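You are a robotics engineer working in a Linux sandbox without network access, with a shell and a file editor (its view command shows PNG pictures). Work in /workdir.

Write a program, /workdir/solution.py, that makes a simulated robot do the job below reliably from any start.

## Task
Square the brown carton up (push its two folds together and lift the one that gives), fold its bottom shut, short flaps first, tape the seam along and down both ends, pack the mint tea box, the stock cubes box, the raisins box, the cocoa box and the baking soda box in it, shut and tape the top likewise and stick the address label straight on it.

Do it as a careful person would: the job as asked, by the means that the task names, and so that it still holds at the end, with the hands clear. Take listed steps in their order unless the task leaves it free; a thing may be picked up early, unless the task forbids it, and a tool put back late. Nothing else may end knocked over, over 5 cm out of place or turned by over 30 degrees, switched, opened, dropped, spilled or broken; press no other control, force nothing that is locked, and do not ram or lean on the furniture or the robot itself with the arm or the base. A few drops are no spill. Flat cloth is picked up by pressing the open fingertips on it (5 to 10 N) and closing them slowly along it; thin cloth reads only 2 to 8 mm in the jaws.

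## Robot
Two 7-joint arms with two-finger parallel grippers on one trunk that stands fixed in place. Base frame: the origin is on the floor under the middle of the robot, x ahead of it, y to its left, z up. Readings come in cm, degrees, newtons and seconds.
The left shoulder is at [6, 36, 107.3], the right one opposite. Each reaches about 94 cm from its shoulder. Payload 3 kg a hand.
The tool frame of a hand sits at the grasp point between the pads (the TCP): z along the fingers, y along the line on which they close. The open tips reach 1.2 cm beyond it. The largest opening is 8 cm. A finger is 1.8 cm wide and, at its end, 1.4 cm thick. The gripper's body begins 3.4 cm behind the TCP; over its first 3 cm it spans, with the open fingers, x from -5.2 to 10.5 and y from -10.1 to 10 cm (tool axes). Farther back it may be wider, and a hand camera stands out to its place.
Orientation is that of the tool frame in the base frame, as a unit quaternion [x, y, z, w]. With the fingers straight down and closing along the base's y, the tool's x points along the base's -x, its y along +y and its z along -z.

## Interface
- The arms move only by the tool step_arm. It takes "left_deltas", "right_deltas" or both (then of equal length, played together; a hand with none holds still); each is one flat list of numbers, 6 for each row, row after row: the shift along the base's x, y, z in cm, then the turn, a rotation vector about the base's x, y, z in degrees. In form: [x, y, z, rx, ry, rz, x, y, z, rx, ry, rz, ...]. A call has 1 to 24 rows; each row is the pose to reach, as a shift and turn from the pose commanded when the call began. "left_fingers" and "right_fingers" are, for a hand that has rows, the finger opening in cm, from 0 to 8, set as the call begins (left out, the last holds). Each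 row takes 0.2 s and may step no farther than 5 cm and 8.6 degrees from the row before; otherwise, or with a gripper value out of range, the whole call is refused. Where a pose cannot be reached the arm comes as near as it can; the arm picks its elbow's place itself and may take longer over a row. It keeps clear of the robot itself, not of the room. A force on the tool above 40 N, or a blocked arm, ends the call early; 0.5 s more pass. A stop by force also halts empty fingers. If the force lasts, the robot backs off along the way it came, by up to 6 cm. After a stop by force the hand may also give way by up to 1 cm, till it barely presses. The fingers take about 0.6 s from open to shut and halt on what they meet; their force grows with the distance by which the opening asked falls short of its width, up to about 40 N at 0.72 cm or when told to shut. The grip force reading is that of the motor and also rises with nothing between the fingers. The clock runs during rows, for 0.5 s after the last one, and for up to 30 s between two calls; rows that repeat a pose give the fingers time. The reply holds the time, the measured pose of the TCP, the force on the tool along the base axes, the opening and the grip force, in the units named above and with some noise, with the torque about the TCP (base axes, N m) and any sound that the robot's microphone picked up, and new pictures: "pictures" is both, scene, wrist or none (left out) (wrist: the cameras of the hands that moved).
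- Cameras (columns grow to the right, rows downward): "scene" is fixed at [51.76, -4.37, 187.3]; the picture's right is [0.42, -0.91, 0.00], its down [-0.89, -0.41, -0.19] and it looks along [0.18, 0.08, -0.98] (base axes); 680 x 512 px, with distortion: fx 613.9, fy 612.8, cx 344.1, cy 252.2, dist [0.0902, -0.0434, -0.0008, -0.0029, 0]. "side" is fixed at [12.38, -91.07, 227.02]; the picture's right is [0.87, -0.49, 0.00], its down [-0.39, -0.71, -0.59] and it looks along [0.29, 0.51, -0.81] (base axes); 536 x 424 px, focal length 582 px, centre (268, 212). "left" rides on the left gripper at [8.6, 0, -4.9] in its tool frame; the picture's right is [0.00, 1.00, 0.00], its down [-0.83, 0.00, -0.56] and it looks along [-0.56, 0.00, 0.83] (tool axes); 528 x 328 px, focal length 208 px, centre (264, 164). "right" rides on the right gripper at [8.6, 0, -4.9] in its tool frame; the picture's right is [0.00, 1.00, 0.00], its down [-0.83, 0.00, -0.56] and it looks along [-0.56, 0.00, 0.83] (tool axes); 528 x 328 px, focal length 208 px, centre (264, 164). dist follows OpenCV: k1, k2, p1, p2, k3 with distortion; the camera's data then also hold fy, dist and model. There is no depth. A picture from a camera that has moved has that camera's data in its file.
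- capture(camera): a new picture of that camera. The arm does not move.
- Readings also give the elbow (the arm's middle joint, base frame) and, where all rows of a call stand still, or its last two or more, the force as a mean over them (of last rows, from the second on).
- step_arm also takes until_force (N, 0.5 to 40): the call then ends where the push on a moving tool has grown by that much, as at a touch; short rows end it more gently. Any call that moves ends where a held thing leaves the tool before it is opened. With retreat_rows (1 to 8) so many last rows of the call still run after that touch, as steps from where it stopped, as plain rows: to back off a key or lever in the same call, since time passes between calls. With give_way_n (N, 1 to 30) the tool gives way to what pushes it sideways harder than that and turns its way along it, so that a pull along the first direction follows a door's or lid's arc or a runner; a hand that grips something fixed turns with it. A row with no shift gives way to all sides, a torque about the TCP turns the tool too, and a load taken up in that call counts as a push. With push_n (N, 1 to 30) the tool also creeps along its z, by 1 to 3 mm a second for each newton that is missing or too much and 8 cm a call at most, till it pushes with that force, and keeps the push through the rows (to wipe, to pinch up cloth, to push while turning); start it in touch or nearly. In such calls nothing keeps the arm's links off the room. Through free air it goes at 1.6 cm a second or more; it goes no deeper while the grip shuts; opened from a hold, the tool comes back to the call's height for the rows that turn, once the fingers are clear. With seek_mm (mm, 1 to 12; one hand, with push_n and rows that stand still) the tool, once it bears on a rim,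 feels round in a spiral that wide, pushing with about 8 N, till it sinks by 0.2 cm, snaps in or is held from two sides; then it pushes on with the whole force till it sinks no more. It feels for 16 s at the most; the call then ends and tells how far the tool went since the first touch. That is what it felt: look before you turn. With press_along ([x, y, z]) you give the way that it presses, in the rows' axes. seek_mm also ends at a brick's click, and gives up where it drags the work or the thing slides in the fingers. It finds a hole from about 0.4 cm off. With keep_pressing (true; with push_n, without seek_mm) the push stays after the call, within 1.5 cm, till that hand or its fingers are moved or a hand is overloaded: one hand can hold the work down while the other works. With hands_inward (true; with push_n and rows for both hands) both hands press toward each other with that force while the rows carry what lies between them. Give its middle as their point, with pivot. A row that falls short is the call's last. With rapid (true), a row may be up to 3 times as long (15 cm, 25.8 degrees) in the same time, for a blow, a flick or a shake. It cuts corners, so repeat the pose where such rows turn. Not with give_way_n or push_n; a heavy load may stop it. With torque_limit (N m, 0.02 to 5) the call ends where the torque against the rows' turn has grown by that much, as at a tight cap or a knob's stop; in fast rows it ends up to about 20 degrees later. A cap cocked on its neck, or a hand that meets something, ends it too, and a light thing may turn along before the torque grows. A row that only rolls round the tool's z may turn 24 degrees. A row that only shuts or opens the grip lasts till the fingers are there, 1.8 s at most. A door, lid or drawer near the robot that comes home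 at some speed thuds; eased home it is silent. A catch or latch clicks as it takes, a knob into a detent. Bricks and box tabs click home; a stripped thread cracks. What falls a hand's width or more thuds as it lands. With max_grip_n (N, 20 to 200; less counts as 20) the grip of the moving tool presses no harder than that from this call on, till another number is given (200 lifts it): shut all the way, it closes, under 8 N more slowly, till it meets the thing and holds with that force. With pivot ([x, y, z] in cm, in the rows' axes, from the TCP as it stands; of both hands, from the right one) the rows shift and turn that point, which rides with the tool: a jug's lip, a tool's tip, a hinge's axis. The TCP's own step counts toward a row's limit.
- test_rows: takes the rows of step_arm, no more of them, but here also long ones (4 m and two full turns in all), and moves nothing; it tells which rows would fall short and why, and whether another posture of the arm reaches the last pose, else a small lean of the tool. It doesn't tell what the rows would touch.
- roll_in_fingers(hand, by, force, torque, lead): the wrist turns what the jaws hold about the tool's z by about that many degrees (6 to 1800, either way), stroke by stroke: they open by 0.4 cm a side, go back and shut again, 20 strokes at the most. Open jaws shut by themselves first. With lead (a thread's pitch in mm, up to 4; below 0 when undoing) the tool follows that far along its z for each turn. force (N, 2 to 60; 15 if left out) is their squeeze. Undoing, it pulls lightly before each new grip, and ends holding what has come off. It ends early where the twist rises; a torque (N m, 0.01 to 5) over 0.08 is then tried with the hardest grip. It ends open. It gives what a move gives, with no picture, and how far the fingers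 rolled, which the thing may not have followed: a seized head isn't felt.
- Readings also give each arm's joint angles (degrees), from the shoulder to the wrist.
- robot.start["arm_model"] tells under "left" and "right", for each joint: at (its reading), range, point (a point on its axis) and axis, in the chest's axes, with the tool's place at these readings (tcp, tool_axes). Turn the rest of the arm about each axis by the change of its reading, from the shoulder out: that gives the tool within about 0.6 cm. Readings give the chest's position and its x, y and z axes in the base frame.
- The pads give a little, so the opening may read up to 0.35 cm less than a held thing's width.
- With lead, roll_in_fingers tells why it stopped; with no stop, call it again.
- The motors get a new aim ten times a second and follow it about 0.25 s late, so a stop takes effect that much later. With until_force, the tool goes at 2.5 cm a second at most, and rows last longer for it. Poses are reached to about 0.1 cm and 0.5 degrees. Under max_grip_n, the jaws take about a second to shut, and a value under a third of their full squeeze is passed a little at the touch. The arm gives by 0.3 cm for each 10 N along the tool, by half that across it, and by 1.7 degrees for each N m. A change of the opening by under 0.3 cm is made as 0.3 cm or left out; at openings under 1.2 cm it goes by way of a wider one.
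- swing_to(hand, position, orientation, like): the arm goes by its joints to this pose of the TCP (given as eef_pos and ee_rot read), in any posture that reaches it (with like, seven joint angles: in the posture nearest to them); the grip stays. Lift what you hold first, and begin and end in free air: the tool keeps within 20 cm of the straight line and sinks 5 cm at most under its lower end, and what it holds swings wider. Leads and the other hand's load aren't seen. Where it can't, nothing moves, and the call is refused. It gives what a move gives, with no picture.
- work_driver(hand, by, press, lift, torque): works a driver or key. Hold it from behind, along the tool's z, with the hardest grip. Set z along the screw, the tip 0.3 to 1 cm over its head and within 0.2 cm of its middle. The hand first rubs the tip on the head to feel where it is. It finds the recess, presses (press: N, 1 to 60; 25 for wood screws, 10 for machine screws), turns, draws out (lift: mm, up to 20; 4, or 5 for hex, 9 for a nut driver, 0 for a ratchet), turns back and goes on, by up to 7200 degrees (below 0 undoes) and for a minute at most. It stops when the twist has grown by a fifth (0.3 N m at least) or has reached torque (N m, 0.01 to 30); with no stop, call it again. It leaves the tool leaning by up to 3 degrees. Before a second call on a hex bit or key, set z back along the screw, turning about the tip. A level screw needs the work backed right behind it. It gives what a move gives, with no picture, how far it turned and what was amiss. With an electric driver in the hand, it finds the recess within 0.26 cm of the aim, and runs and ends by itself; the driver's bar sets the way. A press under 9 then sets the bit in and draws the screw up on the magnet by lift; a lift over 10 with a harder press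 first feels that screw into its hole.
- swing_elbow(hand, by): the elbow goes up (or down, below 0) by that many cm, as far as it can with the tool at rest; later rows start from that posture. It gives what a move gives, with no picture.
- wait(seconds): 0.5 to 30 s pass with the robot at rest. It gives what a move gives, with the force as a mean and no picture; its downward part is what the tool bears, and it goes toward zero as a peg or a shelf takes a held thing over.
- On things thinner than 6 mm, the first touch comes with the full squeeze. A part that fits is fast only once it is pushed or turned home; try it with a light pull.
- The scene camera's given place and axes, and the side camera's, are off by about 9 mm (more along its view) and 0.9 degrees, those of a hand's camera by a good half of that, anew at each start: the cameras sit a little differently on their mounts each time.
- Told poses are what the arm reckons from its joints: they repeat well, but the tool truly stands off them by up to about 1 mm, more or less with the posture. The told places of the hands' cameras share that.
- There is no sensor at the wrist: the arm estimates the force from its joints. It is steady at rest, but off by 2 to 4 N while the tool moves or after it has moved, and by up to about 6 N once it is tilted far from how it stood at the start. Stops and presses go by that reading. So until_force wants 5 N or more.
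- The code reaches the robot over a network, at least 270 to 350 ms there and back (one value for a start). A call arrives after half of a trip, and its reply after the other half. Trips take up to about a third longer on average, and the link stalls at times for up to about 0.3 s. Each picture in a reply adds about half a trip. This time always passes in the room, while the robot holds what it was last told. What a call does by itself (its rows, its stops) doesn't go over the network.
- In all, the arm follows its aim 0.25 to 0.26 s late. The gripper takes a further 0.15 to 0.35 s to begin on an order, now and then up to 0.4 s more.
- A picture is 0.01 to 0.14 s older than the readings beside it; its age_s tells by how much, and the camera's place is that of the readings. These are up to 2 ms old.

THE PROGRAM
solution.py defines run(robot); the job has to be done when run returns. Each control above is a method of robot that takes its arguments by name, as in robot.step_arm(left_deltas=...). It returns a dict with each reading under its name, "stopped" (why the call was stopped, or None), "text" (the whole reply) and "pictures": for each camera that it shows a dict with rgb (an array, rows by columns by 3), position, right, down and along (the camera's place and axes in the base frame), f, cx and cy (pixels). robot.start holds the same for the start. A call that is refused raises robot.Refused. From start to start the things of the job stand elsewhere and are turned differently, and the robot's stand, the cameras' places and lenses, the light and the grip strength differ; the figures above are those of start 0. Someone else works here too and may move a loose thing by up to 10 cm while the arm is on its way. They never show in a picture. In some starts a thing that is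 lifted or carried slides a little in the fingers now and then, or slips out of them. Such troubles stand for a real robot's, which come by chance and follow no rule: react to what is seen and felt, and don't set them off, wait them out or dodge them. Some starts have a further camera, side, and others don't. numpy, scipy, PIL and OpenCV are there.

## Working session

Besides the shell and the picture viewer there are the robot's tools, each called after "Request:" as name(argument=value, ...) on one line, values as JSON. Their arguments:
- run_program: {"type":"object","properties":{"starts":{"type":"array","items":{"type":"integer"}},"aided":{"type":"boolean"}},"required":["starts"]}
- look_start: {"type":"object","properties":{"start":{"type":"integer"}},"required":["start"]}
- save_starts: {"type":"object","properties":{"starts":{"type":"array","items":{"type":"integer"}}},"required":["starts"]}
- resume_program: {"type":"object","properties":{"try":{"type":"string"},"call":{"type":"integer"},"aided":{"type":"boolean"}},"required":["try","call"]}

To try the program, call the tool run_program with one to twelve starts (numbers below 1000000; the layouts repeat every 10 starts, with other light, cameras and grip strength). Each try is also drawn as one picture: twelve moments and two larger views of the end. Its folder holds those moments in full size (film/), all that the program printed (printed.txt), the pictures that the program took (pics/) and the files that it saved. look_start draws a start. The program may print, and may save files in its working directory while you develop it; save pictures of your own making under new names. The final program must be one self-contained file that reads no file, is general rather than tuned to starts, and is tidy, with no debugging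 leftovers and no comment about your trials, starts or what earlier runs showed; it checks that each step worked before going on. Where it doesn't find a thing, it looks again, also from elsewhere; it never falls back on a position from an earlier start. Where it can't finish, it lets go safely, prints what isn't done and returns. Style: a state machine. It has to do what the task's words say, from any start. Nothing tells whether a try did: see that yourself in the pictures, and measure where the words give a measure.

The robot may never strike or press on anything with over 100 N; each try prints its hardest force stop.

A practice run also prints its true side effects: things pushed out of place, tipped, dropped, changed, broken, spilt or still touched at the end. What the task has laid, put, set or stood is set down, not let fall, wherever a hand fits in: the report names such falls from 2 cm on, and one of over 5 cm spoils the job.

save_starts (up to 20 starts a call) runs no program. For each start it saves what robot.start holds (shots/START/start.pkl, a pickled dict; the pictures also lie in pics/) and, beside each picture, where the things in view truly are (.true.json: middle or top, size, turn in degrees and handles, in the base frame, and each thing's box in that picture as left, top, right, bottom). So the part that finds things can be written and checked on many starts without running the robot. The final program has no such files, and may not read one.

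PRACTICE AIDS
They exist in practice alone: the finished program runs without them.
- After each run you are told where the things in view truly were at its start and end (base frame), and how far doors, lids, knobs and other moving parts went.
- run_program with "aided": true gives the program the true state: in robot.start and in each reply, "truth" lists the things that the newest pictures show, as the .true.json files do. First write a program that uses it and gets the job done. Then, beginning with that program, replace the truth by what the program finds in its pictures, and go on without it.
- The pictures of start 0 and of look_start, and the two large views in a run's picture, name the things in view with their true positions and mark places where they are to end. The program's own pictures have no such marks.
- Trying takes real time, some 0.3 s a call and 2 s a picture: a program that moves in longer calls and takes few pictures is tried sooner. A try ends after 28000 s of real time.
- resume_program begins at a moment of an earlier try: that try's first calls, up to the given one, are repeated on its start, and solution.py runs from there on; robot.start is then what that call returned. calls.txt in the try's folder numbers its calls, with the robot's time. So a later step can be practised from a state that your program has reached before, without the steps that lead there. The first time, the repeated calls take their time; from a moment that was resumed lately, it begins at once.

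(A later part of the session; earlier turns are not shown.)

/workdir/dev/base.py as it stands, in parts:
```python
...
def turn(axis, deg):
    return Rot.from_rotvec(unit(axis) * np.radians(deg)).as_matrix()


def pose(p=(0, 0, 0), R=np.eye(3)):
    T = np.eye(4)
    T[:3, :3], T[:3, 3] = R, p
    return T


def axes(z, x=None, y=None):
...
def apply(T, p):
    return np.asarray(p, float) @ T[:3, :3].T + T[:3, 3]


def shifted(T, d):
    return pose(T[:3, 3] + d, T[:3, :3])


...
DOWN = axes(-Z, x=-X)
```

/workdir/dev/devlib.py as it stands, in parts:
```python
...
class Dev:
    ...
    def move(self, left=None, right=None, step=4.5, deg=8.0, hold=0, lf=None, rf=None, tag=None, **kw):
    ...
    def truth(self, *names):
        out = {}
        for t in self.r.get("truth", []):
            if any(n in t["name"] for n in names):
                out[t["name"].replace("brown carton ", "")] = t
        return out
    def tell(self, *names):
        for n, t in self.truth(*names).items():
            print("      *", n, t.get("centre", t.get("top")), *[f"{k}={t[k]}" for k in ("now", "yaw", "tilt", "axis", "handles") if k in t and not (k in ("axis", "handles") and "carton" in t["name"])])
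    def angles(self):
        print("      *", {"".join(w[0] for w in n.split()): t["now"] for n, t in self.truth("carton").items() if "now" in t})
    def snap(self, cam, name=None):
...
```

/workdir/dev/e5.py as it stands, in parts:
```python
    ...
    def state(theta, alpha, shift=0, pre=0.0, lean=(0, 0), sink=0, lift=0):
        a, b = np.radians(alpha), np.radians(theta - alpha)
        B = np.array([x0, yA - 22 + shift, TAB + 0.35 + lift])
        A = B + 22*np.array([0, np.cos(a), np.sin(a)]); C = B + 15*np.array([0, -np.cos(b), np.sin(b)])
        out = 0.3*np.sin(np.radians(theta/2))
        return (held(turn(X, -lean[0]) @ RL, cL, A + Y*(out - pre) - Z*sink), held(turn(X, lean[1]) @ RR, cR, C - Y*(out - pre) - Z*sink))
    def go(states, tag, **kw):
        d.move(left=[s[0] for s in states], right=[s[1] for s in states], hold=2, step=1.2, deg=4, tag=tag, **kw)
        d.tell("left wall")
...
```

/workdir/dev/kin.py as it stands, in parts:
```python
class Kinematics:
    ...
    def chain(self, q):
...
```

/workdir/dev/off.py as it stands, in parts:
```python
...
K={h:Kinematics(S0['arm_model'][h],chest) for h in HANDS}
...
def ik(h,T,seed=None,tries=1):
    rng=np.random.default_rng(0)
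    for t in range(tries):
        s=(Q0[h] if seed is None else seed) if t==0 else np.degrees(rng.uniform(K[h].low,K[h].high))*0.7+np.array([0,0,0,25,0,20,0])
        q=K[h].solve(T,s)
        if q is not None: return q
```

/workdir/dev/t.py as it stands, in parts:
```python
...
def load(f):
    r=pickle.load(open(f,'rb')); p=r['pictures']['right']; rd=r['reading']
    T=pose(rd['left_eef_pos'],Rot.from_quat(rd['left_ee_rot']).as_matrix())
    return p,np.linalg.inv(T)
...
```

```bash
cd /workdir && ls . dev runs && cat dev/base.py dev/kin.py dev/devlib.py dev/mk.sh
```

```text
.:
__pycache__
dev
pics
runs
shots
solution.py
start0
v

dev:
base.py
devlib.py
e1.py
e2.py
e3.py
e4.py
e5.py
kin.py
mk.sh
mont.py
off.py
t.py

runs:
002_start3
003_start0
004_start1
005_start1
006_start1
007_start1
008_start1
009_start1
010_start1
import numpy as np
import cv2
from scipy.spatial.transform import Rotation as Rot

HANDS = ("left", "right")
X, Y, Z = np.eye(3)


def unit(v):
    v = np.asarray(v, float)
    return v / np.linalg.norm(v)


def turn(axis, deg):
    return Rot.from_rotvec(unit(axis) * np.radians(deg)).as_matrix()


def pose(p=(0, 0, 0), R=np.eye(3)):
    T = np.eye(4)
    T[:3, :3], T[:3, 3] = R, p
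    return T


def axes(z, x=None, y=None):
    z = unit(z)
    if x is not None:
        x = unit(np.asarray(x, float) - np.dot(x, z) * z)
        return np.column_stack([x, np.cross(z, x), z])
    y = unit(np.asarray(y, float) - np.dot(y, z) * z)
    return np.column_stack([np.cross(y, z), y, z])


def apply(T, p):
    return np.asarray(p, float) @ T[:3, :3].T + T[:3, 3]


def shifted(T, d):
    return pose(T[:3, 3] + d, T[:3, :3])


def rotvec(R):
    return np.degrees(Rot.from_matrix(R).as_rotvec())


def blend(A, B, s):
    w = Rot.from_matrix(B[:3, :3] @ A[:3, :3].T).as_rotvec()
    return pose(A[:3, 3] + s * (B[:3, 3] - A[:3, 3]), Rot.from_rotvec(s * w).as_matrix() @ A[:3, :3])


def gap(A, B):
    return np.linalg.norm(B[:3, 3] - A[:3, 3]), np.linalg.norm(rotvec(B[:3, :3] @ A[:3, :3].T))


DOWN = axes(-Z, x=-X)


class Kinematics:
    """One arm's forward and inverse kinematics, from the robot's own description."""

    def __init__(self, model, chest):
        self.zero = np.radians(model["at"])
        self.low, self.high = np.radians(model["range"]).T
        self.points = apply(chest, model["point"])
        self.dirs = np.array([unit(chest[:3, :3] @ a) for a in model["axis"]])
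        self.tool = chest @ pose(model["tcp"], Rot.from_matrix(np.array(model["tool_axes"]).T).as_matrix())
        self.skew = np.array([np.cross(np.eye(3), a) for a in self.dirs])
        self.skew2 = self.skew @ self.skew

    def chain(self, q):
        d = (q - self.zero)[:, None, None]
        steps = np.eye(3) + np.sin(d) * self.skew + (1 - np.cos(d)) * self.skew2
        R, p = np.eye(3), np.zeros(3)
        points, dirs = np.empty((7, 3)), np.empty((7, 3))
        for i in range(7):
            points[i], dirs[i] = R @ self.points[i] + p, R @ self.dirs[i]
            R = R @ steps[i]
            p = points[i] - R @ self.points[i]
        return pose(p, R) @ self.tool, points, dirs

    def solve(self, T, seed, margin=2.0, rounds=60):
        """Joint angles (degrees) near the seed that reach T, or None."""
        q = np.radians(seed)
        low, high = self.low + np.radians(margin), self.high - np.radians(margin)
        low[3] = np.radians(36)
        for _ in range(rounds):
            q = np.clip(q, low, high)
            now, points, dirs = self.chain(q)
            error = np.r_[(T[:3, 3] - now[:3, 3]) / 30, Rot.from_matrix(T[:3, :3] @ now[:3, :3].T).as_rotvec()]
            if np.linalg.norm(error) < 1e-3:
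                return np.degrees(q)
            J = np.vstack([np.cross(dirs, now[:3, 3] - points).T / 30, dirs.T])
            for _ in range(2):
                step = J.T @ np.linalg.solve(J @ J.T + 1e-3 * np.eye(6), error)
                stuck = ((q <= low) & (step < 0)) | ((q >= high) & (step > 0))
                if not stuck.any():
                    break
                J[:, stuck] = 0
            q = q + step * min(1, 0.4 / max(np.abs(step).max(), 1e-9))
        return None
import pickle, os
np.set_printoptions(precision=2, suppress=True, linewidth=200)

class Dev:
    def __init__(self, robot):
        self.robot = robot
        self.r = robot.start
        self.cmd = {h: self.at(h) for h in HANDS}
        self.n = 0
        self.moved = HANDS
        self.calls = 0
    def at(self, h):
        return pose(self.r[h + "_eef_pos"], Rot.from_quat(self.r[h + "_ee_rot"]).as_matrix())
    def force(self, h):
        return np.array(self.r[h + "_wrist_force"])
    def show(self, tag=""):
        r = self.r
        s = f"[{tag}] #{self.calls} t={r['clock']}"
        for h in self.moved:
            d = gap(self.at(h), self.cmd[h])
            s += f" | {h[0]} p={np.array(r[h+'_eef_pos'])} e={d[0]:.2f},{d[1]:.1f} F={np.array(r[h+'_wrist_force'])} o={r[h+'_opening']}"
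        extra = [l for l in r["text"].split("\n") if not l.startswith(("clock", "left_", "right_", "chest", "left joints", "right joints"))]
        print(s, *[e[:130] for e in extra], sep="\n    ")
    def move(self, left=None, right=None, step=4.5, deg=8.0, hold=0, lf=None, rf=None, tag=None, **kw):
        keys = {h: ([k] if isinstance(k, np.ndarray) else list(k)) for h, k in (("left", left), ("right", right)) if k is not None}
        for h, f in (("left", lf), ("right", rf)):
            if f is not None and h not in keys:
                keys[h] = [self.cmd[h]]
        m = max(len(k) for k in keys.values())
        for h in keys:
            keys[h] = [self.cmd[h]] + keys[h] + [keys[h][-1]] * (m - len(keys[h]))
        rows = {h: [] for h in keys}
        for i in range(m):
            n = 1
            for h in keys:
                d, a = gap(keys[h][i], keys[h][i + 1])
                n = max(n, int(np.ceil(d / step - 1e-6)), int(np.ceil(a / deg - 1e-6)))
            for h in keys:
                rows[h] += [blend(keys[h][i], keys[h][i + 1], (j + 1) / n) for j in range(n)]
        for h in keys:
            rows[h] += [rows[h][-1]] * hold
        total = len(next(iter(rows.values())))
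        pics = kw.pop("pictures", None)
        for a in range(0, total, 24):
            args = dict(kw)
            for h in keys:
                C = self.cmd[h]
                args[h + "_deltas"] = [float(v) for T in rows[h][a:a + 24] for v in (*(T[:3, 3] - C[:3, 3]), *rotvec(T[:3, :3] @ C[:3, :3].T))]
            if lf is not None: args["left_fingers"] = float(lf)
            if rf is not None: args["right_fingers"] = float(rf)
            if pics and a + 24 >= total: args["pictures"] = pics
            self.r = self.robot.step_arm(**args); self.calls += 1; self.moved = list(keys)
            for h in keys:
                self.cmd[h] = rows[h][a:a + 24][-1]
            short = self.r["stopped"] or "out of reach" in self.r["text"]
            if short or "push_n" in kw or "give_way_n" in kw:
                if short: self.show(tag)
                for h in keys:
                    self.cmd[h] = self.at(h)
                if short: return self.r
        if tag is not None: self.show(tag)
        return self.r
    def swing(self, h, T, like=None, tag=None):
        kw = dict(hand=h, position=[float(v) for v in T[:3, 3]], orientation=[float(v) for v in Rot.from_matrix(T[:3, :3]).as_quat()])
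        if like is not None: kw["like"] = [float(v) for v in like]
        self.r = self.robot.swing_to(**kw); self.calls += 1; self.moved = [h]
        self.cmd[h] = T if gap(T, self.at(h))[0] < 0.5 else self.at(h)
        if tag is not None: self.show(tag)
    def truth(self, *names):
        out = {}
        for t in self.r.get("truth", []):
            if any(n in t["name"] for n in names):
                out[t["name"].replace("brown carton ", "")] = t
        return out
    def tell(self, *names):
        for n, t in self.truth(*names).items():
            print("      *", n, t.get("centre", t.get("top")), *[f"{k}={t[k]}" for k in ("now", "yaw", "tilt", "axis", "handles") if k in t and not (k in ("axis", "handles") and "carton" in t["name"])])
    def angles(self):
        print("      *", {"".join(w[0] for w in n.split()): t["now"] for n, t in self.truth("carton").items() if "now" in t})
    def snap(self, cam, name=None):
        r = self.robot.capture(camera=cam); self.calls += 1
        p = r["pictures"][cam]
        name = name or f"{self.n:02d}_{cam}"
        self.n += 1
        pickle.dump(dict(r, reading={k: v for k, v in self.r.items() if k != "pictures"}), open(f"snap_{name}.pkl", "wb"))
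        if "truth" in r: self.r["truth"] = r["truth"]
        self.last = r
        return p

CAM_IN_TOOL = pose([8.6, 0, -4.9], np.column_stack([[0, 1, 0], [-0.826, 0, -0.5636], [-0.5636, 0, 0.826]]))
CAM_IN_TOOL[:3, :3] = Rot.from_matrix(CAM_IN_TOOL[:3, :3]).as_matrix()
def cam_pose(eye, target, right):
    return pose(eye, axes(np.array(target, float) - eye, x=right)) @ np.linalg.inv(CAM_IN_TOOL)
#!/bin/bash
cd /workdir/dev; cat base.py kin.py devlib.py "$@" > /workdir/solution.py; python3 -m py_compile /workdir/solution.py
```

```bash
cd /workdir && cat dev/e5.py dev/off.py dev/mont.py && ls runs/010_start1 runs/010_start1/pics && cat runs/010_start1/calls.txt
```

```text
TAB = 74.0
def held(R, local, at):
    return pose(np.array(at) - R @ np.array(local, float), R)
def run(robot):
    d = Dev(robot)
    x0, yA = 63.2, 28.9
    RL, RR = axes(-Z, x=Y), turn(Z, -70) @ DOWN
    cL = np.array([-0.9, 0, 1.0]); cR = RR.T @ np.array([0, 1.32, -0.5])
    def state(theta, alpha, shift=0, pre=0.0, lean=(0, 0), sink=0, lift=0):
        a, b = np.radians(alpha), np.radians(theta - alpha)
        B = np.array([x0, yA - 22 + shift, TAB + 0.35 + lift])
        A = B + 22*np.array([0, np.cos(a), np.sin(a)]); C = B + 15*np.array([0, -np.cos(b), np.sin(b)])
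        out = 0.3*np.sin(np.radians(theta/2))
        return (held(turn(X, -lean[0]) @ RL, cL, A + Y*(out - pre) - Z*sink), held(turn(X, lean[1]) @ RR, cR, C - Y*(out - pre) - Z*sink))
    def go(states, tag, **kw):
        d.move(left=[s[0] for s in states], right=[s[1] for s in states], hold=2, step=1.2, deg=4, tag=tag, **kw)
        d.tell("left wall")
    L, R = state(2, 0, pre=-1.2)
    d.move(left=[shifted(L, Z*8), L], right=[shifted(R, Z*8), R], lf=4, rf=0, tag="beside")
    go([state(2, 0, pre=0.6)], "push")
    go([state(2 + a, a, pre=0.6) for a in (0.5, 1, 2, 3, 5, 7, 9, 11, 13)], "lift")
    level = lambda t: np.degrees(np.arctan2(15*np.sin(np.radians(t)), 22 + 15*np.cos(np.radians(t))))
    def at(t, **kw):
        return state(t, max(13, level(t)), pre=np.interp(t, [15, 40], [0.6, 0.1]), sink=np.interp(t, [20, 50], [0, 0.8]),
                     lean=(np.interp(t, [50, 125], [0, 36]), np.interp(t, [50, 125], [0, 18])), **kw)
    for t0, t1 in ((15, 45), (45, 75), (75, 100), (100, 124)):
        go([at(t) for t in np.linspace(t0, t1, 9)[1:]], f"{t1}")
    d.snap("side")
    for t0, t1 in ((124, 110), (110, 95), (95, 80)):
        go([state(t, level(t), pre=0.1, sink=0.8, lean=(36, 18)) for t in np.linspace(t0, t1, 4)[1:]], f"{t1}")
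    d.snap("side")
import pickle,sys
exec(open('/workdir/dev/base.py').read()); exec(open('/workdir/dev/devlib.py').read()); exec(open('/workdir/dev/kin.py').read())
S0=pickle.load(open('/workdir/shots/0/start.pkl','rb'))
chest=pose(S0['chest position'],np.array(S0['chest axes']).T)
K={h:Kinematics(S0['arm_model'][h],chest) for h in HANDS}
Q0={h:np.array(S0[h+'_joint angles']) for h in HANDS}
def ik(h,T,seed=None,tries=1):
    rng=np.random.default_rng(0)
    for t in range(tries):
        s=(Q0[h] if seed is None else seed) if t==0 else np.degrees(rng.uniform(K[h].low,K[h].high))*0.7+np.array([0,0,0,25,0,20,0])
        q=K[h].solve(T,s)
        if q is not None: return q
#!/usr/bin/env python3
# usage: mont.py out.png cols scale file[:x0,y0,x1,y1][@rot] ...
import sys,cv2,numpy as np,os
out,cols,sc=sys.argv[1],int(sys.argv[2]),float(sys.argv[3])
ims=[]
for a in sys.argv[4:]:
    rot=0
    if '@' in a: a,rot=a.split('@'); rot=int(rot)
    f,_,c=a.partition(':')
    im=cv2.imread(f)
    if c:
        x0,y0,x1,y1=map(int,c.split(',')); im=im[y0:y1,x0:x1]
    im=np.ascontiguousarray(np.rot90(im,rot))
    im=cv2.resize(im,None,fx=sc,fy=sc,interpolation=cv2.INTER_CUBIC if sc>1 else cv2.INTER_AREA)
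    cv2.putText(im,os.path.basename(f)[:-4],(3,14),cv2.FONT_HERSHEY_SIMPLEX,0.5,(0,255,255),1,cv2.LINE_AA)
    ims.append(im)
h=max(i.shape[0] for i in ims); w=max(i.shape[1] for i in ims)
rows=(len(ims)+cols-1)//cols
M=np.zeros((rows*h,cols*w,3),np.uint8)
for k,i in enumerate(ims): M[k//cols*h:k//cols*h+i.shape[0],k%cols*w:k%cols*w+i.shape[1]]=i
cv2.imwrite(out,M)
runs/010_start1:
calls.txt
film
film.png
pics
printed.txt
snap_00_side.pkl
snap_01_side.pkl
solution.py

runs/010_start1/pics:
017_side.json
017_side.png
022_side.json
022_side.png
1 3.1 s step_arm
2 4.9 s step_arm
3 7.6 s step_arm
4 8.0 s capture
5 9.5 s step_arm
6 13.2 s step_arm
7 14.8 s step_arm
8 17.8 s step_arm
9 20.7 s step_arm
10 23.5 s step_arm
11 26.4 s step_arm
12 29.2 s step_arm
13 29.5 s capture
14 31.5 s step_arm
15 33.4 s step_arm
16 35.2 s step_arm
17 35.6 s capture
```

```bash
cd /workdir && python3 dev/mont.py v/a.png 2 1.6 runs/010_start1/pics/017_side.png runs/010_start1/pics/022_side.png && cat runs/010_start1/printed.txt | cut -c1-260
```

```text
[beside] #1 t=13.2 | l p=[63.19 31.07 75.45] e=0.12,0.3 F=[1.2 1.6 2.3] o=3.99 | r p=[ 63.28 -10.63  75.5 ] e=0.15,0.1 F=[-1.4  0.3  0.3] o=0.0
[push] #2 t=14.8 | l p=[63.24 29.8  75.39] e=0.60,0.5 F=[ 1.1 11.4  2.2] o=3.99 | r p=[63.36 -9.3  75.39] e=0.51,0.3 F=[ -1.1 -10.4   2. ] o=0.0
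      * left wall [63.2, 21.4, 74.8] now=2.0
[lift] #3 t=17.8 | l p=[63.23 29.28 80.31] e=0.61,0.5 F=[ 0.5 13.3  0.8] o=3.99 | r p=[63.31 -9.48 75.2 ] e=0.66,0.6 F=[ -0.5 -12.   -0.7] o=0.0
      * left wall [63.2, 20.9, 78.7] now=2.0
[45] #4 t=20.7 | l p=[63.23 29.02 81.48] e=0.29,0.3 F=[2.2 5.8 0.2] o=3.99 | r p=[63.31 -8.08 81.02] e=0.30,0.1 F=[-1.8 -6.3 -1.3] o=0.0
      * left wall [63.2, 21.3, 83.7] now=40.3
[75] #5 t=23.5 | l p=[63.31 27.69 85.29] e=0.48,0.4 F=[1.6 9.7 0.1] o=3.99 | r p=[63.4  -5.36 85.04] e=0.56,0.6 F=[ -2.3 -10.3   4.8] o=0.0
      * left wall [63.2, 21.1, 89.8] now=71.1
[100] #6 t=26.4 | l p=[63.28 25.94 87.59] e=0.26,0.4 F=[0.7 5.7 0.6] o=4.01 | r p=[63.27 -1.57 87.19] e=0.14,0.3 F=[-0.2 -2.8  1.8] o=0.0
      * left wall [63.2, 21.3, 93.8] now=99.1
[124] #7 t=29.2 | l p=[63.19 24.74 88.7 ] e=0.12,0.3 F=[ 1.5  1.6 -0.9] o=3.99 | r p=[63.29  3.13 88.52] e=0.11,0.3 F=[-2.1 -0.5  0.8] o=0.0
      * left wall [63.0, 22.6, 95.9] now=124.7
[110] #9 t=31.5 | l p=[63.2  25.36 87.93] e=0.12,0.3 F=[ 1.7  2.5 -0.4] o=3.99 | r p=[63.25  0.19 87.8 ] e=0.11,0.5 F=[ 0.4  0.6 -0.6] o=0.0
      * left wall [63.0, 21.6, 94.8] now=109.3
[95] #10 t=33.4 | l p=[63.18 26.24 86.71] e=0.07,0.3 F=[3.6 1.1 0.8] o=3.99 | r p=[63.23 -2.34 86.54] e=0.06,0.5 F=[-0.6  1.2  0.1] o=0.0
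      * left wall [63.0, 21.3, 93.0] now=94.2
[80] #11 t=35.2 | l p=[63.18 27.23 85.15] e=0.06,0.3 F=[ 0.1  0.9 -1.1] o=3.99 | r p=[63.22 -4.42 84.99] e=0.06,0.5 F=[-2.   1.3  1.1] o=0.0
      * left wall [63.1, 21.1, 90.7] now=79.4
```

View /workdir/v/a.png

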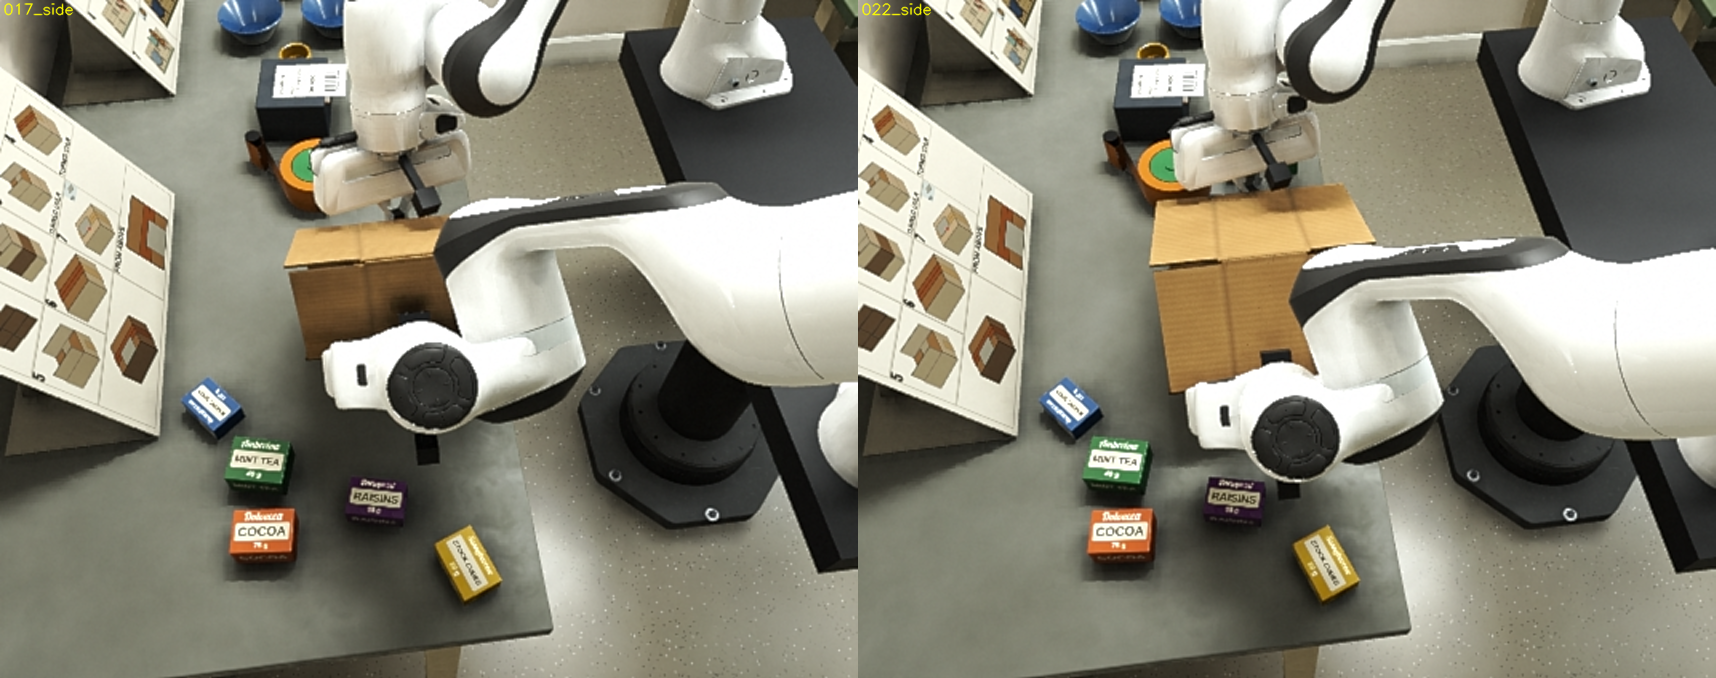

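View /workdir/start0/pics/000_scene.png

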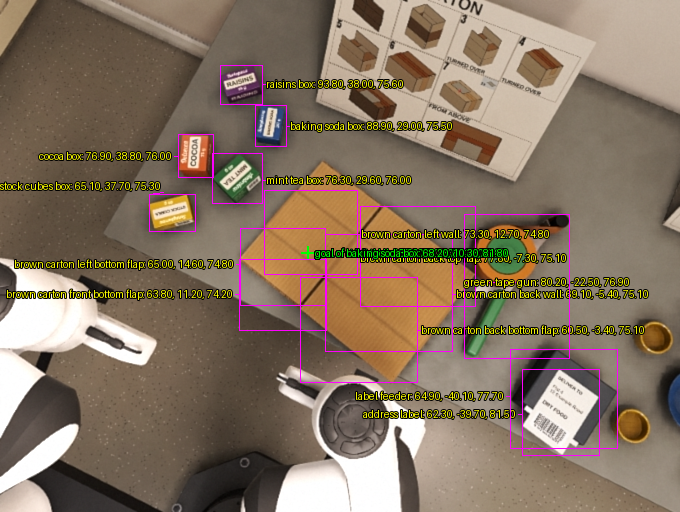

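```bash
cd /workdir/dev && python3 - <<'E'
s=open('e5.py').read()
i=s.index("    L, R = state(2, 0, pre=-1.2)")
s=s[:i]+'''    level = lambda t: np.degrees(np.arctan2(15*np.sin(np.radians(t)), 22 + 15*np.cos(np.radians(t))))
    for t0, t1 in ((80, 70), (70, 60), (60, 50), (50, 40), (40, 25)):
        go([state(t, level(t), pre=0.1, sink=0.3, lean=(36*(t-25)/55, 18*(t-25)/55)) for t in np.linspace(t0, t1, 4)[1:]], f"{t1}")
    d.r = robot.wait(seconds=5); d.angles()
    d.snap("side"); d.angles()
'''
open('e6.py','w').write(s)
E
./mk.sh e6.py
```

```text
(no output)
```

Request:
resume_program(try="runs/010_start1", call=17, aided=true)

```text
start 1: the program ran to its end; ended at 52 s after 7 calls; force stops 0; side effects: lp carton back is still touched; picture: runs/011_start1/film.png
truly, at the start (base frame, cm): brown carton middle [71.0, 15.5, 74.2], turned -90.0 degrees; mint tea box middle [83.2, 30.3, 76.0], turned 168.0 degrees; brown carton inside top [66.5, 15.5, 81.8], turned -90.0 degrees; stock cubes box middle [59.7, 45.1, 75.3], turned 111.0 degrees; raisins box middle [69.4, 36.4, 75.6], turned 167.0 degrees; cocoa box middle [82.6, 39.1, 76.0], turned 175.0 degrees; baking soda box middle [89.3, 21.3, 75.5], turned -49.0 degrees; address label middle [74.1, -33.5, 81.5], turned -95.0 degrees; brown carton back bottom flap middle [62.1, 0.5, 75.1], turned to 0.0 degrees (shut 90.0, open 0.0); green tape gun middle [70.5, -17.2, 76.9], turned -7.0 degrees; brown carton left bottom flap middle [62.5, 19.0, 74.8], turned to 0.0 degrees (shut 90.0, open 0.0); brown carton back wall middle [71.0, 0.5, 75.1], turned to 178.0 degrees (shut 90.0, open 0.0); brown carton front bottom flap middle [62.1, 15.5, 74.2], turned to 0.0 degrees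 (shut 90.0, open 0.0); brown carton left wall middle [71.0, 19.0, 74.8], turned to 2.0 degrees (shut 90.0, open 0.0); label feeder middle [76.7, -33.7, 77.7], turned -95.0 degrees; brown carton back top flap middle [79.9, 0.5, 75.1], turned to 0.0 degrees (shut 90.0, open 0.0)
truly, at the end (base frame, cm): brown carton middle [64.6, 21.3, 74.2], turned -94.0 degrees; mint tea box middle [83.2, 30.3, 76.0], turned 168.0 degrees; brown carton inside top [60.1, 21.6, 81.8], turned -94.0 degrees; stock cubes box middle [59.7, 45.1, 75.3], turned 111.0 degrees; raisins box middle [69.4, 36.4, 75.6], turned 167.0 degrees; cocoa box middle [82.6, 39.1, 76.0], turned 175.0 degrees; baking soda box middle [89.3, 21.3, 75.5], turned -49.0 degrees; address label middle [74.1, -33.5, 81.5], turned -95.0 degrees; brown carton left wall middle [64.9, 26.3, 78.8], turned to 35.1 degrees (shut 90.0, open 0.0); brown carton left bottom flap middle [56.4, 26.8, 78.8], turned to 0.0 degrees (shut 90.0, open 0.0); brown carton left top flap middle [73.3, 25.7, 78.8], turned to 0.0 degrees (shut 90.0, open 0.0); brown carton front bottom flap middle [55.7, 21.9, 74.2], turned to 0.0 degrees (shut 90.0, open 0.0); green tape gun middle [70.5, -17.2, 76.9], turned -7.0 degrees; brown carton right wall middle [63.5, 4.1, 78.5], turned to 35.1 degrees (shut 90.0, open 0.0); brown carton front top flap middle [73.4, 20.7, 74.2], turned to 0.0 degrees (shut 90.0, open 0.0); brown carton right top flap middle [71.9, 3.6, 78.5], turned to -0.0 degrees (shut 90.0, open 0.0)
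truly, parts that move: brown carton back bottom flap turns from 90 (shut) to 0 (open) degrees: 0 at the start, 0 to 0 on the way, 0 at the end; brown carton left bottom flap turns from 90 (shut) to 0 (open) degrees: 0 at the start, 0 to 0 on the way, 0 at the end; brown carton back wall turns from 90 (shut) to 0 (open) degrees: 178 at the start, 55.3 to 178 on the way, 144.9 at the end; brown carton front bottom flap turns from 90 (shut) to 0 (open) degrees: 0 at the start, 0 to 0.1 on the way, 0 at the end; brown carton left wall turns from 90 (shut) to 0 (open) degrees: 2 at the start, 2 to 124.7 on the way, 35.1 at the end; brown carton back top flap turns from 90 (shut) to 0 (open) degrees: 0 at the start, 0 to 0 on the way, 0 at the end; brown carton left top flap turns from 90 (shut) to 0 (open) degrees: 0 at the start, 0 to 0 on the way, 0 at the end; brown carton front top flap turns from 90 (shut) to 0 (open) degrees: 0 at the start, 0 to 0 on the way, 0 at the end
[70] #1 t=37.7 | l p=[63.2  27.79 84.67] e=0.05,0.2 F=[1.  1.9 0.7] o=3.99 | r p=[63.24 -5.68 84.32] e=0.07,0.3 F=[-1.4  1.8  1.9] o=0.0
      * left wall [63.3, 25.4, 81.2] now=63.7
[60] #2 t=39.5 | l p=[63.18 28.34 83.52] e=0.05,0.1 F=[ 2.1  1.6 -1.2] o=3.99 | r p=[63.25 -6.7  83.11] e=0.08,0.4 F=[0.2 1.4 1.3] o=0.0
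      * left wall [63.3, 25.4, 81.2] now=63.7
[50] #3 t=41.4 | l p=[63.22 28.77 82.29] e=0.04,0.1 F=[ 1.1  1.5 -0.4] o=3.99 | r p=[63.23 -7.52 81.85] e=0.05,0.4 F=[-0.2 -0.5  1.9] o=0.0
      * left wall [63.4, 25.5, 81.1] now=62.5
[40] #4 t=43.4 | l p=[63.21 29.11 81.02] e=0.05,0.4 F=[1.  0.7 0.9] o=3.99 | r p=[63.24 -8.21 80.51] e=0.06,0.3 F=[-0.7  1.2  1.5] o=0.0
      * left wall [64.1, 26.1, 80.2] now=49.7
[25] #5 t=45.2 | l p=[63.27 29.46 78.96] e=0.09,0.2 F=[1.9 1.3 1. ] o=3.99 | r p=[63.23 -8.9  78.4 ] e=0.04,0.2 F=[ 0.  -0.5  1.3] o=0.0
      * left wall [64.9, 26.3, 78.8] now=35.1
      * {'lw': 35.1, 'lbf': 0.0, 'ltf': 0.0, 'fbf': 0.0, 'ftf': 0.0, 'rtf': -0.0, 'rbf': -0.0}
      * {'lw': 35.1, 'lbf': 0.0, 'ltf': 0.0, 'fbf': 0.0, 'ftf': 0.0, 'bw': 144.9, 'btf': 0.0}
```

```bash
cd /workdir/dev && cat e2.py e3.py; python3 - <<'E'
import pickle,json
t=json.load(open('/workdir/shots/1/pics/000_scene.true.json')) if False else None
import glob
f=sorted(glob.glob('/workdir/shots/1/**/*.true.json',recursive=True)); print(f)
j=json.load(open([x for x in f if 'scene' in x][0]))
for t in (j if isinstance(j,list) else j['things']):
    if any(k in t['name'] for k in ('gun','label','inside','goal')) or t['name']=='brown carton': print(t)
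E
```

```text
def run(robot):
    d = Dev(robot)
    g = d.truth("gun")["green tape gun"]
    yaw = turn(Z, g["yaw"])
    hp = np.array(g["handles"][0]) + yaw @ X * 1.5
    G = pose(hp + Z * -0.3, yaw @ DOWN)
    d.move(right=[shifted(G, Z * 15), shifted(G, Z * 5)], rf=5, tag="over")
    d.snap("right")
    d.move(right=G, step=2, tag="at")
    d.move(rf=0, hold=4, tag="grip")
    d.move(right=shifted(G, Z * 3), step=1, hold=3, tag="lift")
    print(d.r["right_moment"])
    d.snap("right"); d.tell("gun")
    d.move(right=shifted(G, Z * 25), step=2, hold=3, tag="lift")
    print(d.r["right_moment"])
    d.snap("right"); d.tell("gun")
    # gun horizontal, pointing left
    T = pose([55, -15, 105], turn(Z, 90) @ DOWN)
    d.move(left=pose([50, 35, 115], DOWN), right=T, step=3, deg=6, hold=3, tag="show")
    d.snap("right"); d.tell("gun")
    head = np.array([58, 6, 105.])
    for eye, right in (([52, 8, 119], Y), ([58, 6, 120], Y), ([46, 12, 110], Y), ([58, 20, 110], turn(Z, -90) @ Y)):
        try:
            d.move(left=cam_pose(eye, head, right), tag="look")
            d.snap("left"); d.tell("gun")
        except robot.Refused as e:
            print("refused", e)
    d.snap("scene"); d.snap("side")
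TAB = 74.0
def run(robot):
    d = Dev(robot)
    # start 1: folds at y=26.5, -10.5, x=71
    RL, RR = axes(-Z, x=Y), turn(Z, -70) @ DOWN
    L, R = pose([69, 20, 77.5], DOWN), pose([69, -3, 77.5], DOWN)
    d.move(left=[shifted(L, Z*10), L], right=[shifted(R, Z*10), R], lf=0, rf=0, tag="over")
    d.move(left=shifted(L, -1.4*Z), right=shifted(R, -1.2*Z), step=0.5, hold=2, tag="press")
    s = np.array([-8, 2.5, 0])
    d.move(left=shifted(d.cmd["left"], s), right=shifted(d.cmd["right"], s), step=1, tag="drag"); d.snap("scene"); d.tell("wall")
    d.move(left=shifted(d.cmd["left"], Z*8), right=shifted(d.cmd["right"], Z*8))
    w = d.truth("left wall")["left wall"]
    x0, yl = w["pivot"][0], w["pivot"][1] + 15
    yr = yl - 37
    L = pose([x0, yl + 2.5, TAB + 1.35], RL); R = pose([x0, yr - 2.5, TAB + 1.35], RR)
    d.move(left=[shifted(L, Z*8), L], right=[shifted(R, Z*8), R], lf=4, rf=0, tag="beside")
    d.move(left=shifted(L, -Y*1.55), step=0.5, tag="left at")
    d.move(right=shifted(R, Y*3), step=0.25, until_force=6, tag="right at"); d.tell("wall")
    R0 = d.cmd["right"]
    def arc(a):
        a0 = np.radians(2); a = np.radians(a)
        return shifted(R0, Y*(15*(np.cos(a0) - np.cos(a)) + 0.15) + Z*15*(np.sin(a) - np.sin(a0)))
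    d.move(right=arc(2), hold=2, tag="preload")
    last = 2
    for a in (10, 25, 40, 55):
        d.move(right=[arc(b) for b in np.arange(last + 1, a + 1, 2.0)], hold=2, tag=f"arc {a}"); last = a
        d.angles()
    d.snap("side")
    d.move(right=[arc(b) for b in np.arange(last, 20, -3.0)], hold=2, tag=f"back"); d.angles()
    d.move(right=shifted(d.cmd["right"], -Y*3), hold=10, tag="off"); d.snap("scene"); d.tell("wall")
['/workdir/shots/1/pics/000_left.true.json', '/workdir/shots/1/pics/000_right.true.json', '/workdir/shots/1/pics/000_scene.true.json', '/workdir/shots/1/pics/000_side.true.json']
{'name': 'brown carton', 'centre': [71.0, 15.5, 74.2], 'size': [22.0, 10.1, 0.4], 'yaw': -90.0, 'tilt': 0, 'foot_top_z': [74.0, 74.3]}
{'name': 'brown carton inside', 'top': [66.5, 15.5, 81.8], 'size': [20.8, 13.8], 'yaw': -90.0}
{'name': 'address label', 'centre': [74.1, -33.5, 81.5], 'size': [7.6, 11.4, 0.0], 'yaw': -95.0, 'tilt': 0, 'foot_top_z': [81.4, 81.6], 'box': [567, 318, 632, 405]}
{'name': 'green tape gun', 'centre': [70.5, -17.2, 76.9], 'size': [30.7, 12.5, 5.8], 'yaw': -7.0, 'tilt': 0, 'foot_top_z': [74.0, 79.8], 'handles': [[61.0, -17.7, 76.9]], 'box': [447, 281, 562, 429]}
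{'name': 'label feeder', 'centre': [76.7, -33.7, 77.7], 'size': [12.0, 11.8, 7.5], 'yaw': -95.0, 'tilt': 0, 'foot_top_z': [74.0, 81.5], 'box': [549, 299, 649, 396]}
```

```bash
cd /workdir/dev && cat > g1.py <<'E'
ROLLER = np.array([23.5, -3.3, 0])
def gun_pose(P, tau, head=X):
    t = np.radians(tau)
    R = axes(np.cross(head, Z), x=np.sin(t)*head - np.cos(t)*Z)
    return pose(np.array(P, float) - R @ ROLLER, R)
E
cat > t.py <<'E'
exec(open('off.py').read()); exec(open('g1.py').read())
GinT = np.linalg.inv(pose([1.5,0,-0.3], DOWN))
q=None
for P,tau in (((80,0,76.45),36),((70,0,76.45),36),((62,0,76.45),36),((62,0,76.45),0),((62,0,76.45),-45),((78,5,80),0),((78,5,86),0),((66,5,86),36),((53,5,86),70),((53,5,80),70),((53,5,80),40)):
    T=gun_pose(P,tau)@np.linalg.inv(GinT)
    q=ik('right',T,q,tries=20)
    print(P,tau,T[:3,3],q, None if q is None else K['right'].chain(np.radians(q))[1][[3,5]].round(0).tolist())
print(np.degrees(K['right'].low),np.degrees(K['right'].high))
print(np.degrees(K['left'].low),np.degrees(K['left'].high))
E
python3 t.py
```

```text
(80, 0, 76.45) 36 [69.74  0.3  96.19] [ 7.03 43.22 10.27 93.72 95.99 75.01  5.83] [[33.0, -31.0, 125.0], [64.0, -20.0, 103.0]]
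(70, 0, 76.45) 36 [59.74  0.3  96.19] [  5.97  30.53  12.95 115.56 100.82  75.12  -3.85] [[29.0, -32.0, 130.0], [55.0, -20.0, 104.0]]
(62, 0, 76.45) 36 [51.74  0.3  96.19] [  5.81  21.72  15.25 130.28 105.32  75.85 -10.2 ] [[25.0, -32.0, 134.0], [48.0, -20.0, 104.0]]
(62, 0, 76.45) 0 [65.3   0.3  98.45] [  4.9   34.81  13.33 104.88  97.38  74.01  38.93] [[30.0, -32.0, 129.0], [60.0, -20.0, 105.0]]
(62, 0, 76.45) -45 [79.89  0.3  89.67] [ 8.21 70.23  9.63 55.57 89.42 75.41 98.62] [[38.0, -30.0, 110.0], [73.0, -20.0, 95.0]]
(78, 5, 80) 0 [ 81.3   5.3 102. ] [12.38 64.09 10.08 50.32 88.81 71.   64.79] [[37.0, -28.0, 114.0], [73.0, -15.0, 106.0]]
(78, 5, 86) 0 [ 81.3   5.3 108. ] [12.42 59.04  9.89 51.44 88.28 70.65 68.88] [[36.0, -28.0, 117.0], [73.0, -15.0, 111.0]]
(66, 5, 86) 36 [ 55.74   5.3  105.74] [  7.99  17.03  18.29 121.16 106.19  69.34   2.46] [[22.0, -31.0, 135.0], [50.0, -15.0, 113.0]]
(53, 5, 86) 70 [33.46  5.3  96.63] [ 13.97   5.69  25.28 153.86 126.7   75.13 -54.84] [[15.0, -30.0, 138.0], [31.0, -15.0, 105.0]]
(53, 5, 80) 70 [33.46  5.3  90.63] [ 13.55  18.68  23.63 150.31 124.56  76.79 -64.07] [[22.0, -29.0, 135.0], [33.0, -15.0, 99.0]]
(53, 5, 80) 40 [41.39  5.3  98.97] [  8.77   9.53  24.22 143.55 118.26  72.42 -17.86] [[18.0, -31.0, 137.0], [38.0, -15.0, 107.0]]
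[-164.  -99. -164.    6. -164.  -33. -209.] [164.  99. 164. 174. 164. 179. 119.]
[-164.  -99. -164.    6. -164.  -33. -209.] [164.  99. 164. 174. 164. 179. 119.]
```

```bash
cd /workdir/dev && cat > e7.py <<'E'
def run(robot):
    d = Dev(robot)
    g = d.truth("gun")["green tape gun"]
    Gun = pose(g["handles"][0], turn(Z, g["yaw"]))
    G = Gun @ pose([1.5, 0, -0.3], DOWN)
    TinG = np.linalg.inv(Gun) @ G
    tool = lambda P, tau: gun_pose(P, tau) @ TinG
    d.move(right=[shifted(G, Z * 15), shifted(G, Z * 5)], rf=5, tag="over")
    d.move(right=G, step=2, tag="at")
    d.move(rf=0, hold=4, tag="grip")
    d.move(right=shifted(G, Z * 25), step=2, hold=1, tag="lift")
    LR = turn(X, 15) @ axes(-Y, x=Z)
    d.move(right=tool((78, 0, 84), 36), left=pose([72, 17, 86], LR), step=3, deg=6, hold=2, tag="over"); print(d.r["right_moment"])
    d.move(left=pose([72, 13, 80], LR))
    d.snap("left"); d.tell("gun", "tape")
    d.move(right=tool((78, 0, 77.5), 36), hold=2, step=2, tag="near"); print(d.r["right_moment"])
    d.move(right=tool((78, 0, 74.5), 36), step=0.3, until_force=6, tag="touch"); print(d.r["right_moment"])
    d.snap("left"); d.tell("gun", "tape")
    z = apply(d.cmd["right"] @ np.linalg.inv(TinG), ROLLER)[2]; print("z", z)
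    d.move(right=tool((78, 0, z - 0.5), 36), hold=3, tag="press"); print(d.r["right_moment"])
    for x in (75, 71, 66):
        d.move(right=tool((x, 0, z - 0.5), 36), step=0.5, tag=f"x{x}"); print(d.r["right_moment"])
        d.snap("left"); d.tell("gun", "tape")
    print([t["name"] for t in d.r["truth"]])
E
./mk.sh g1.py e7.py
```

```text
(no output)
```

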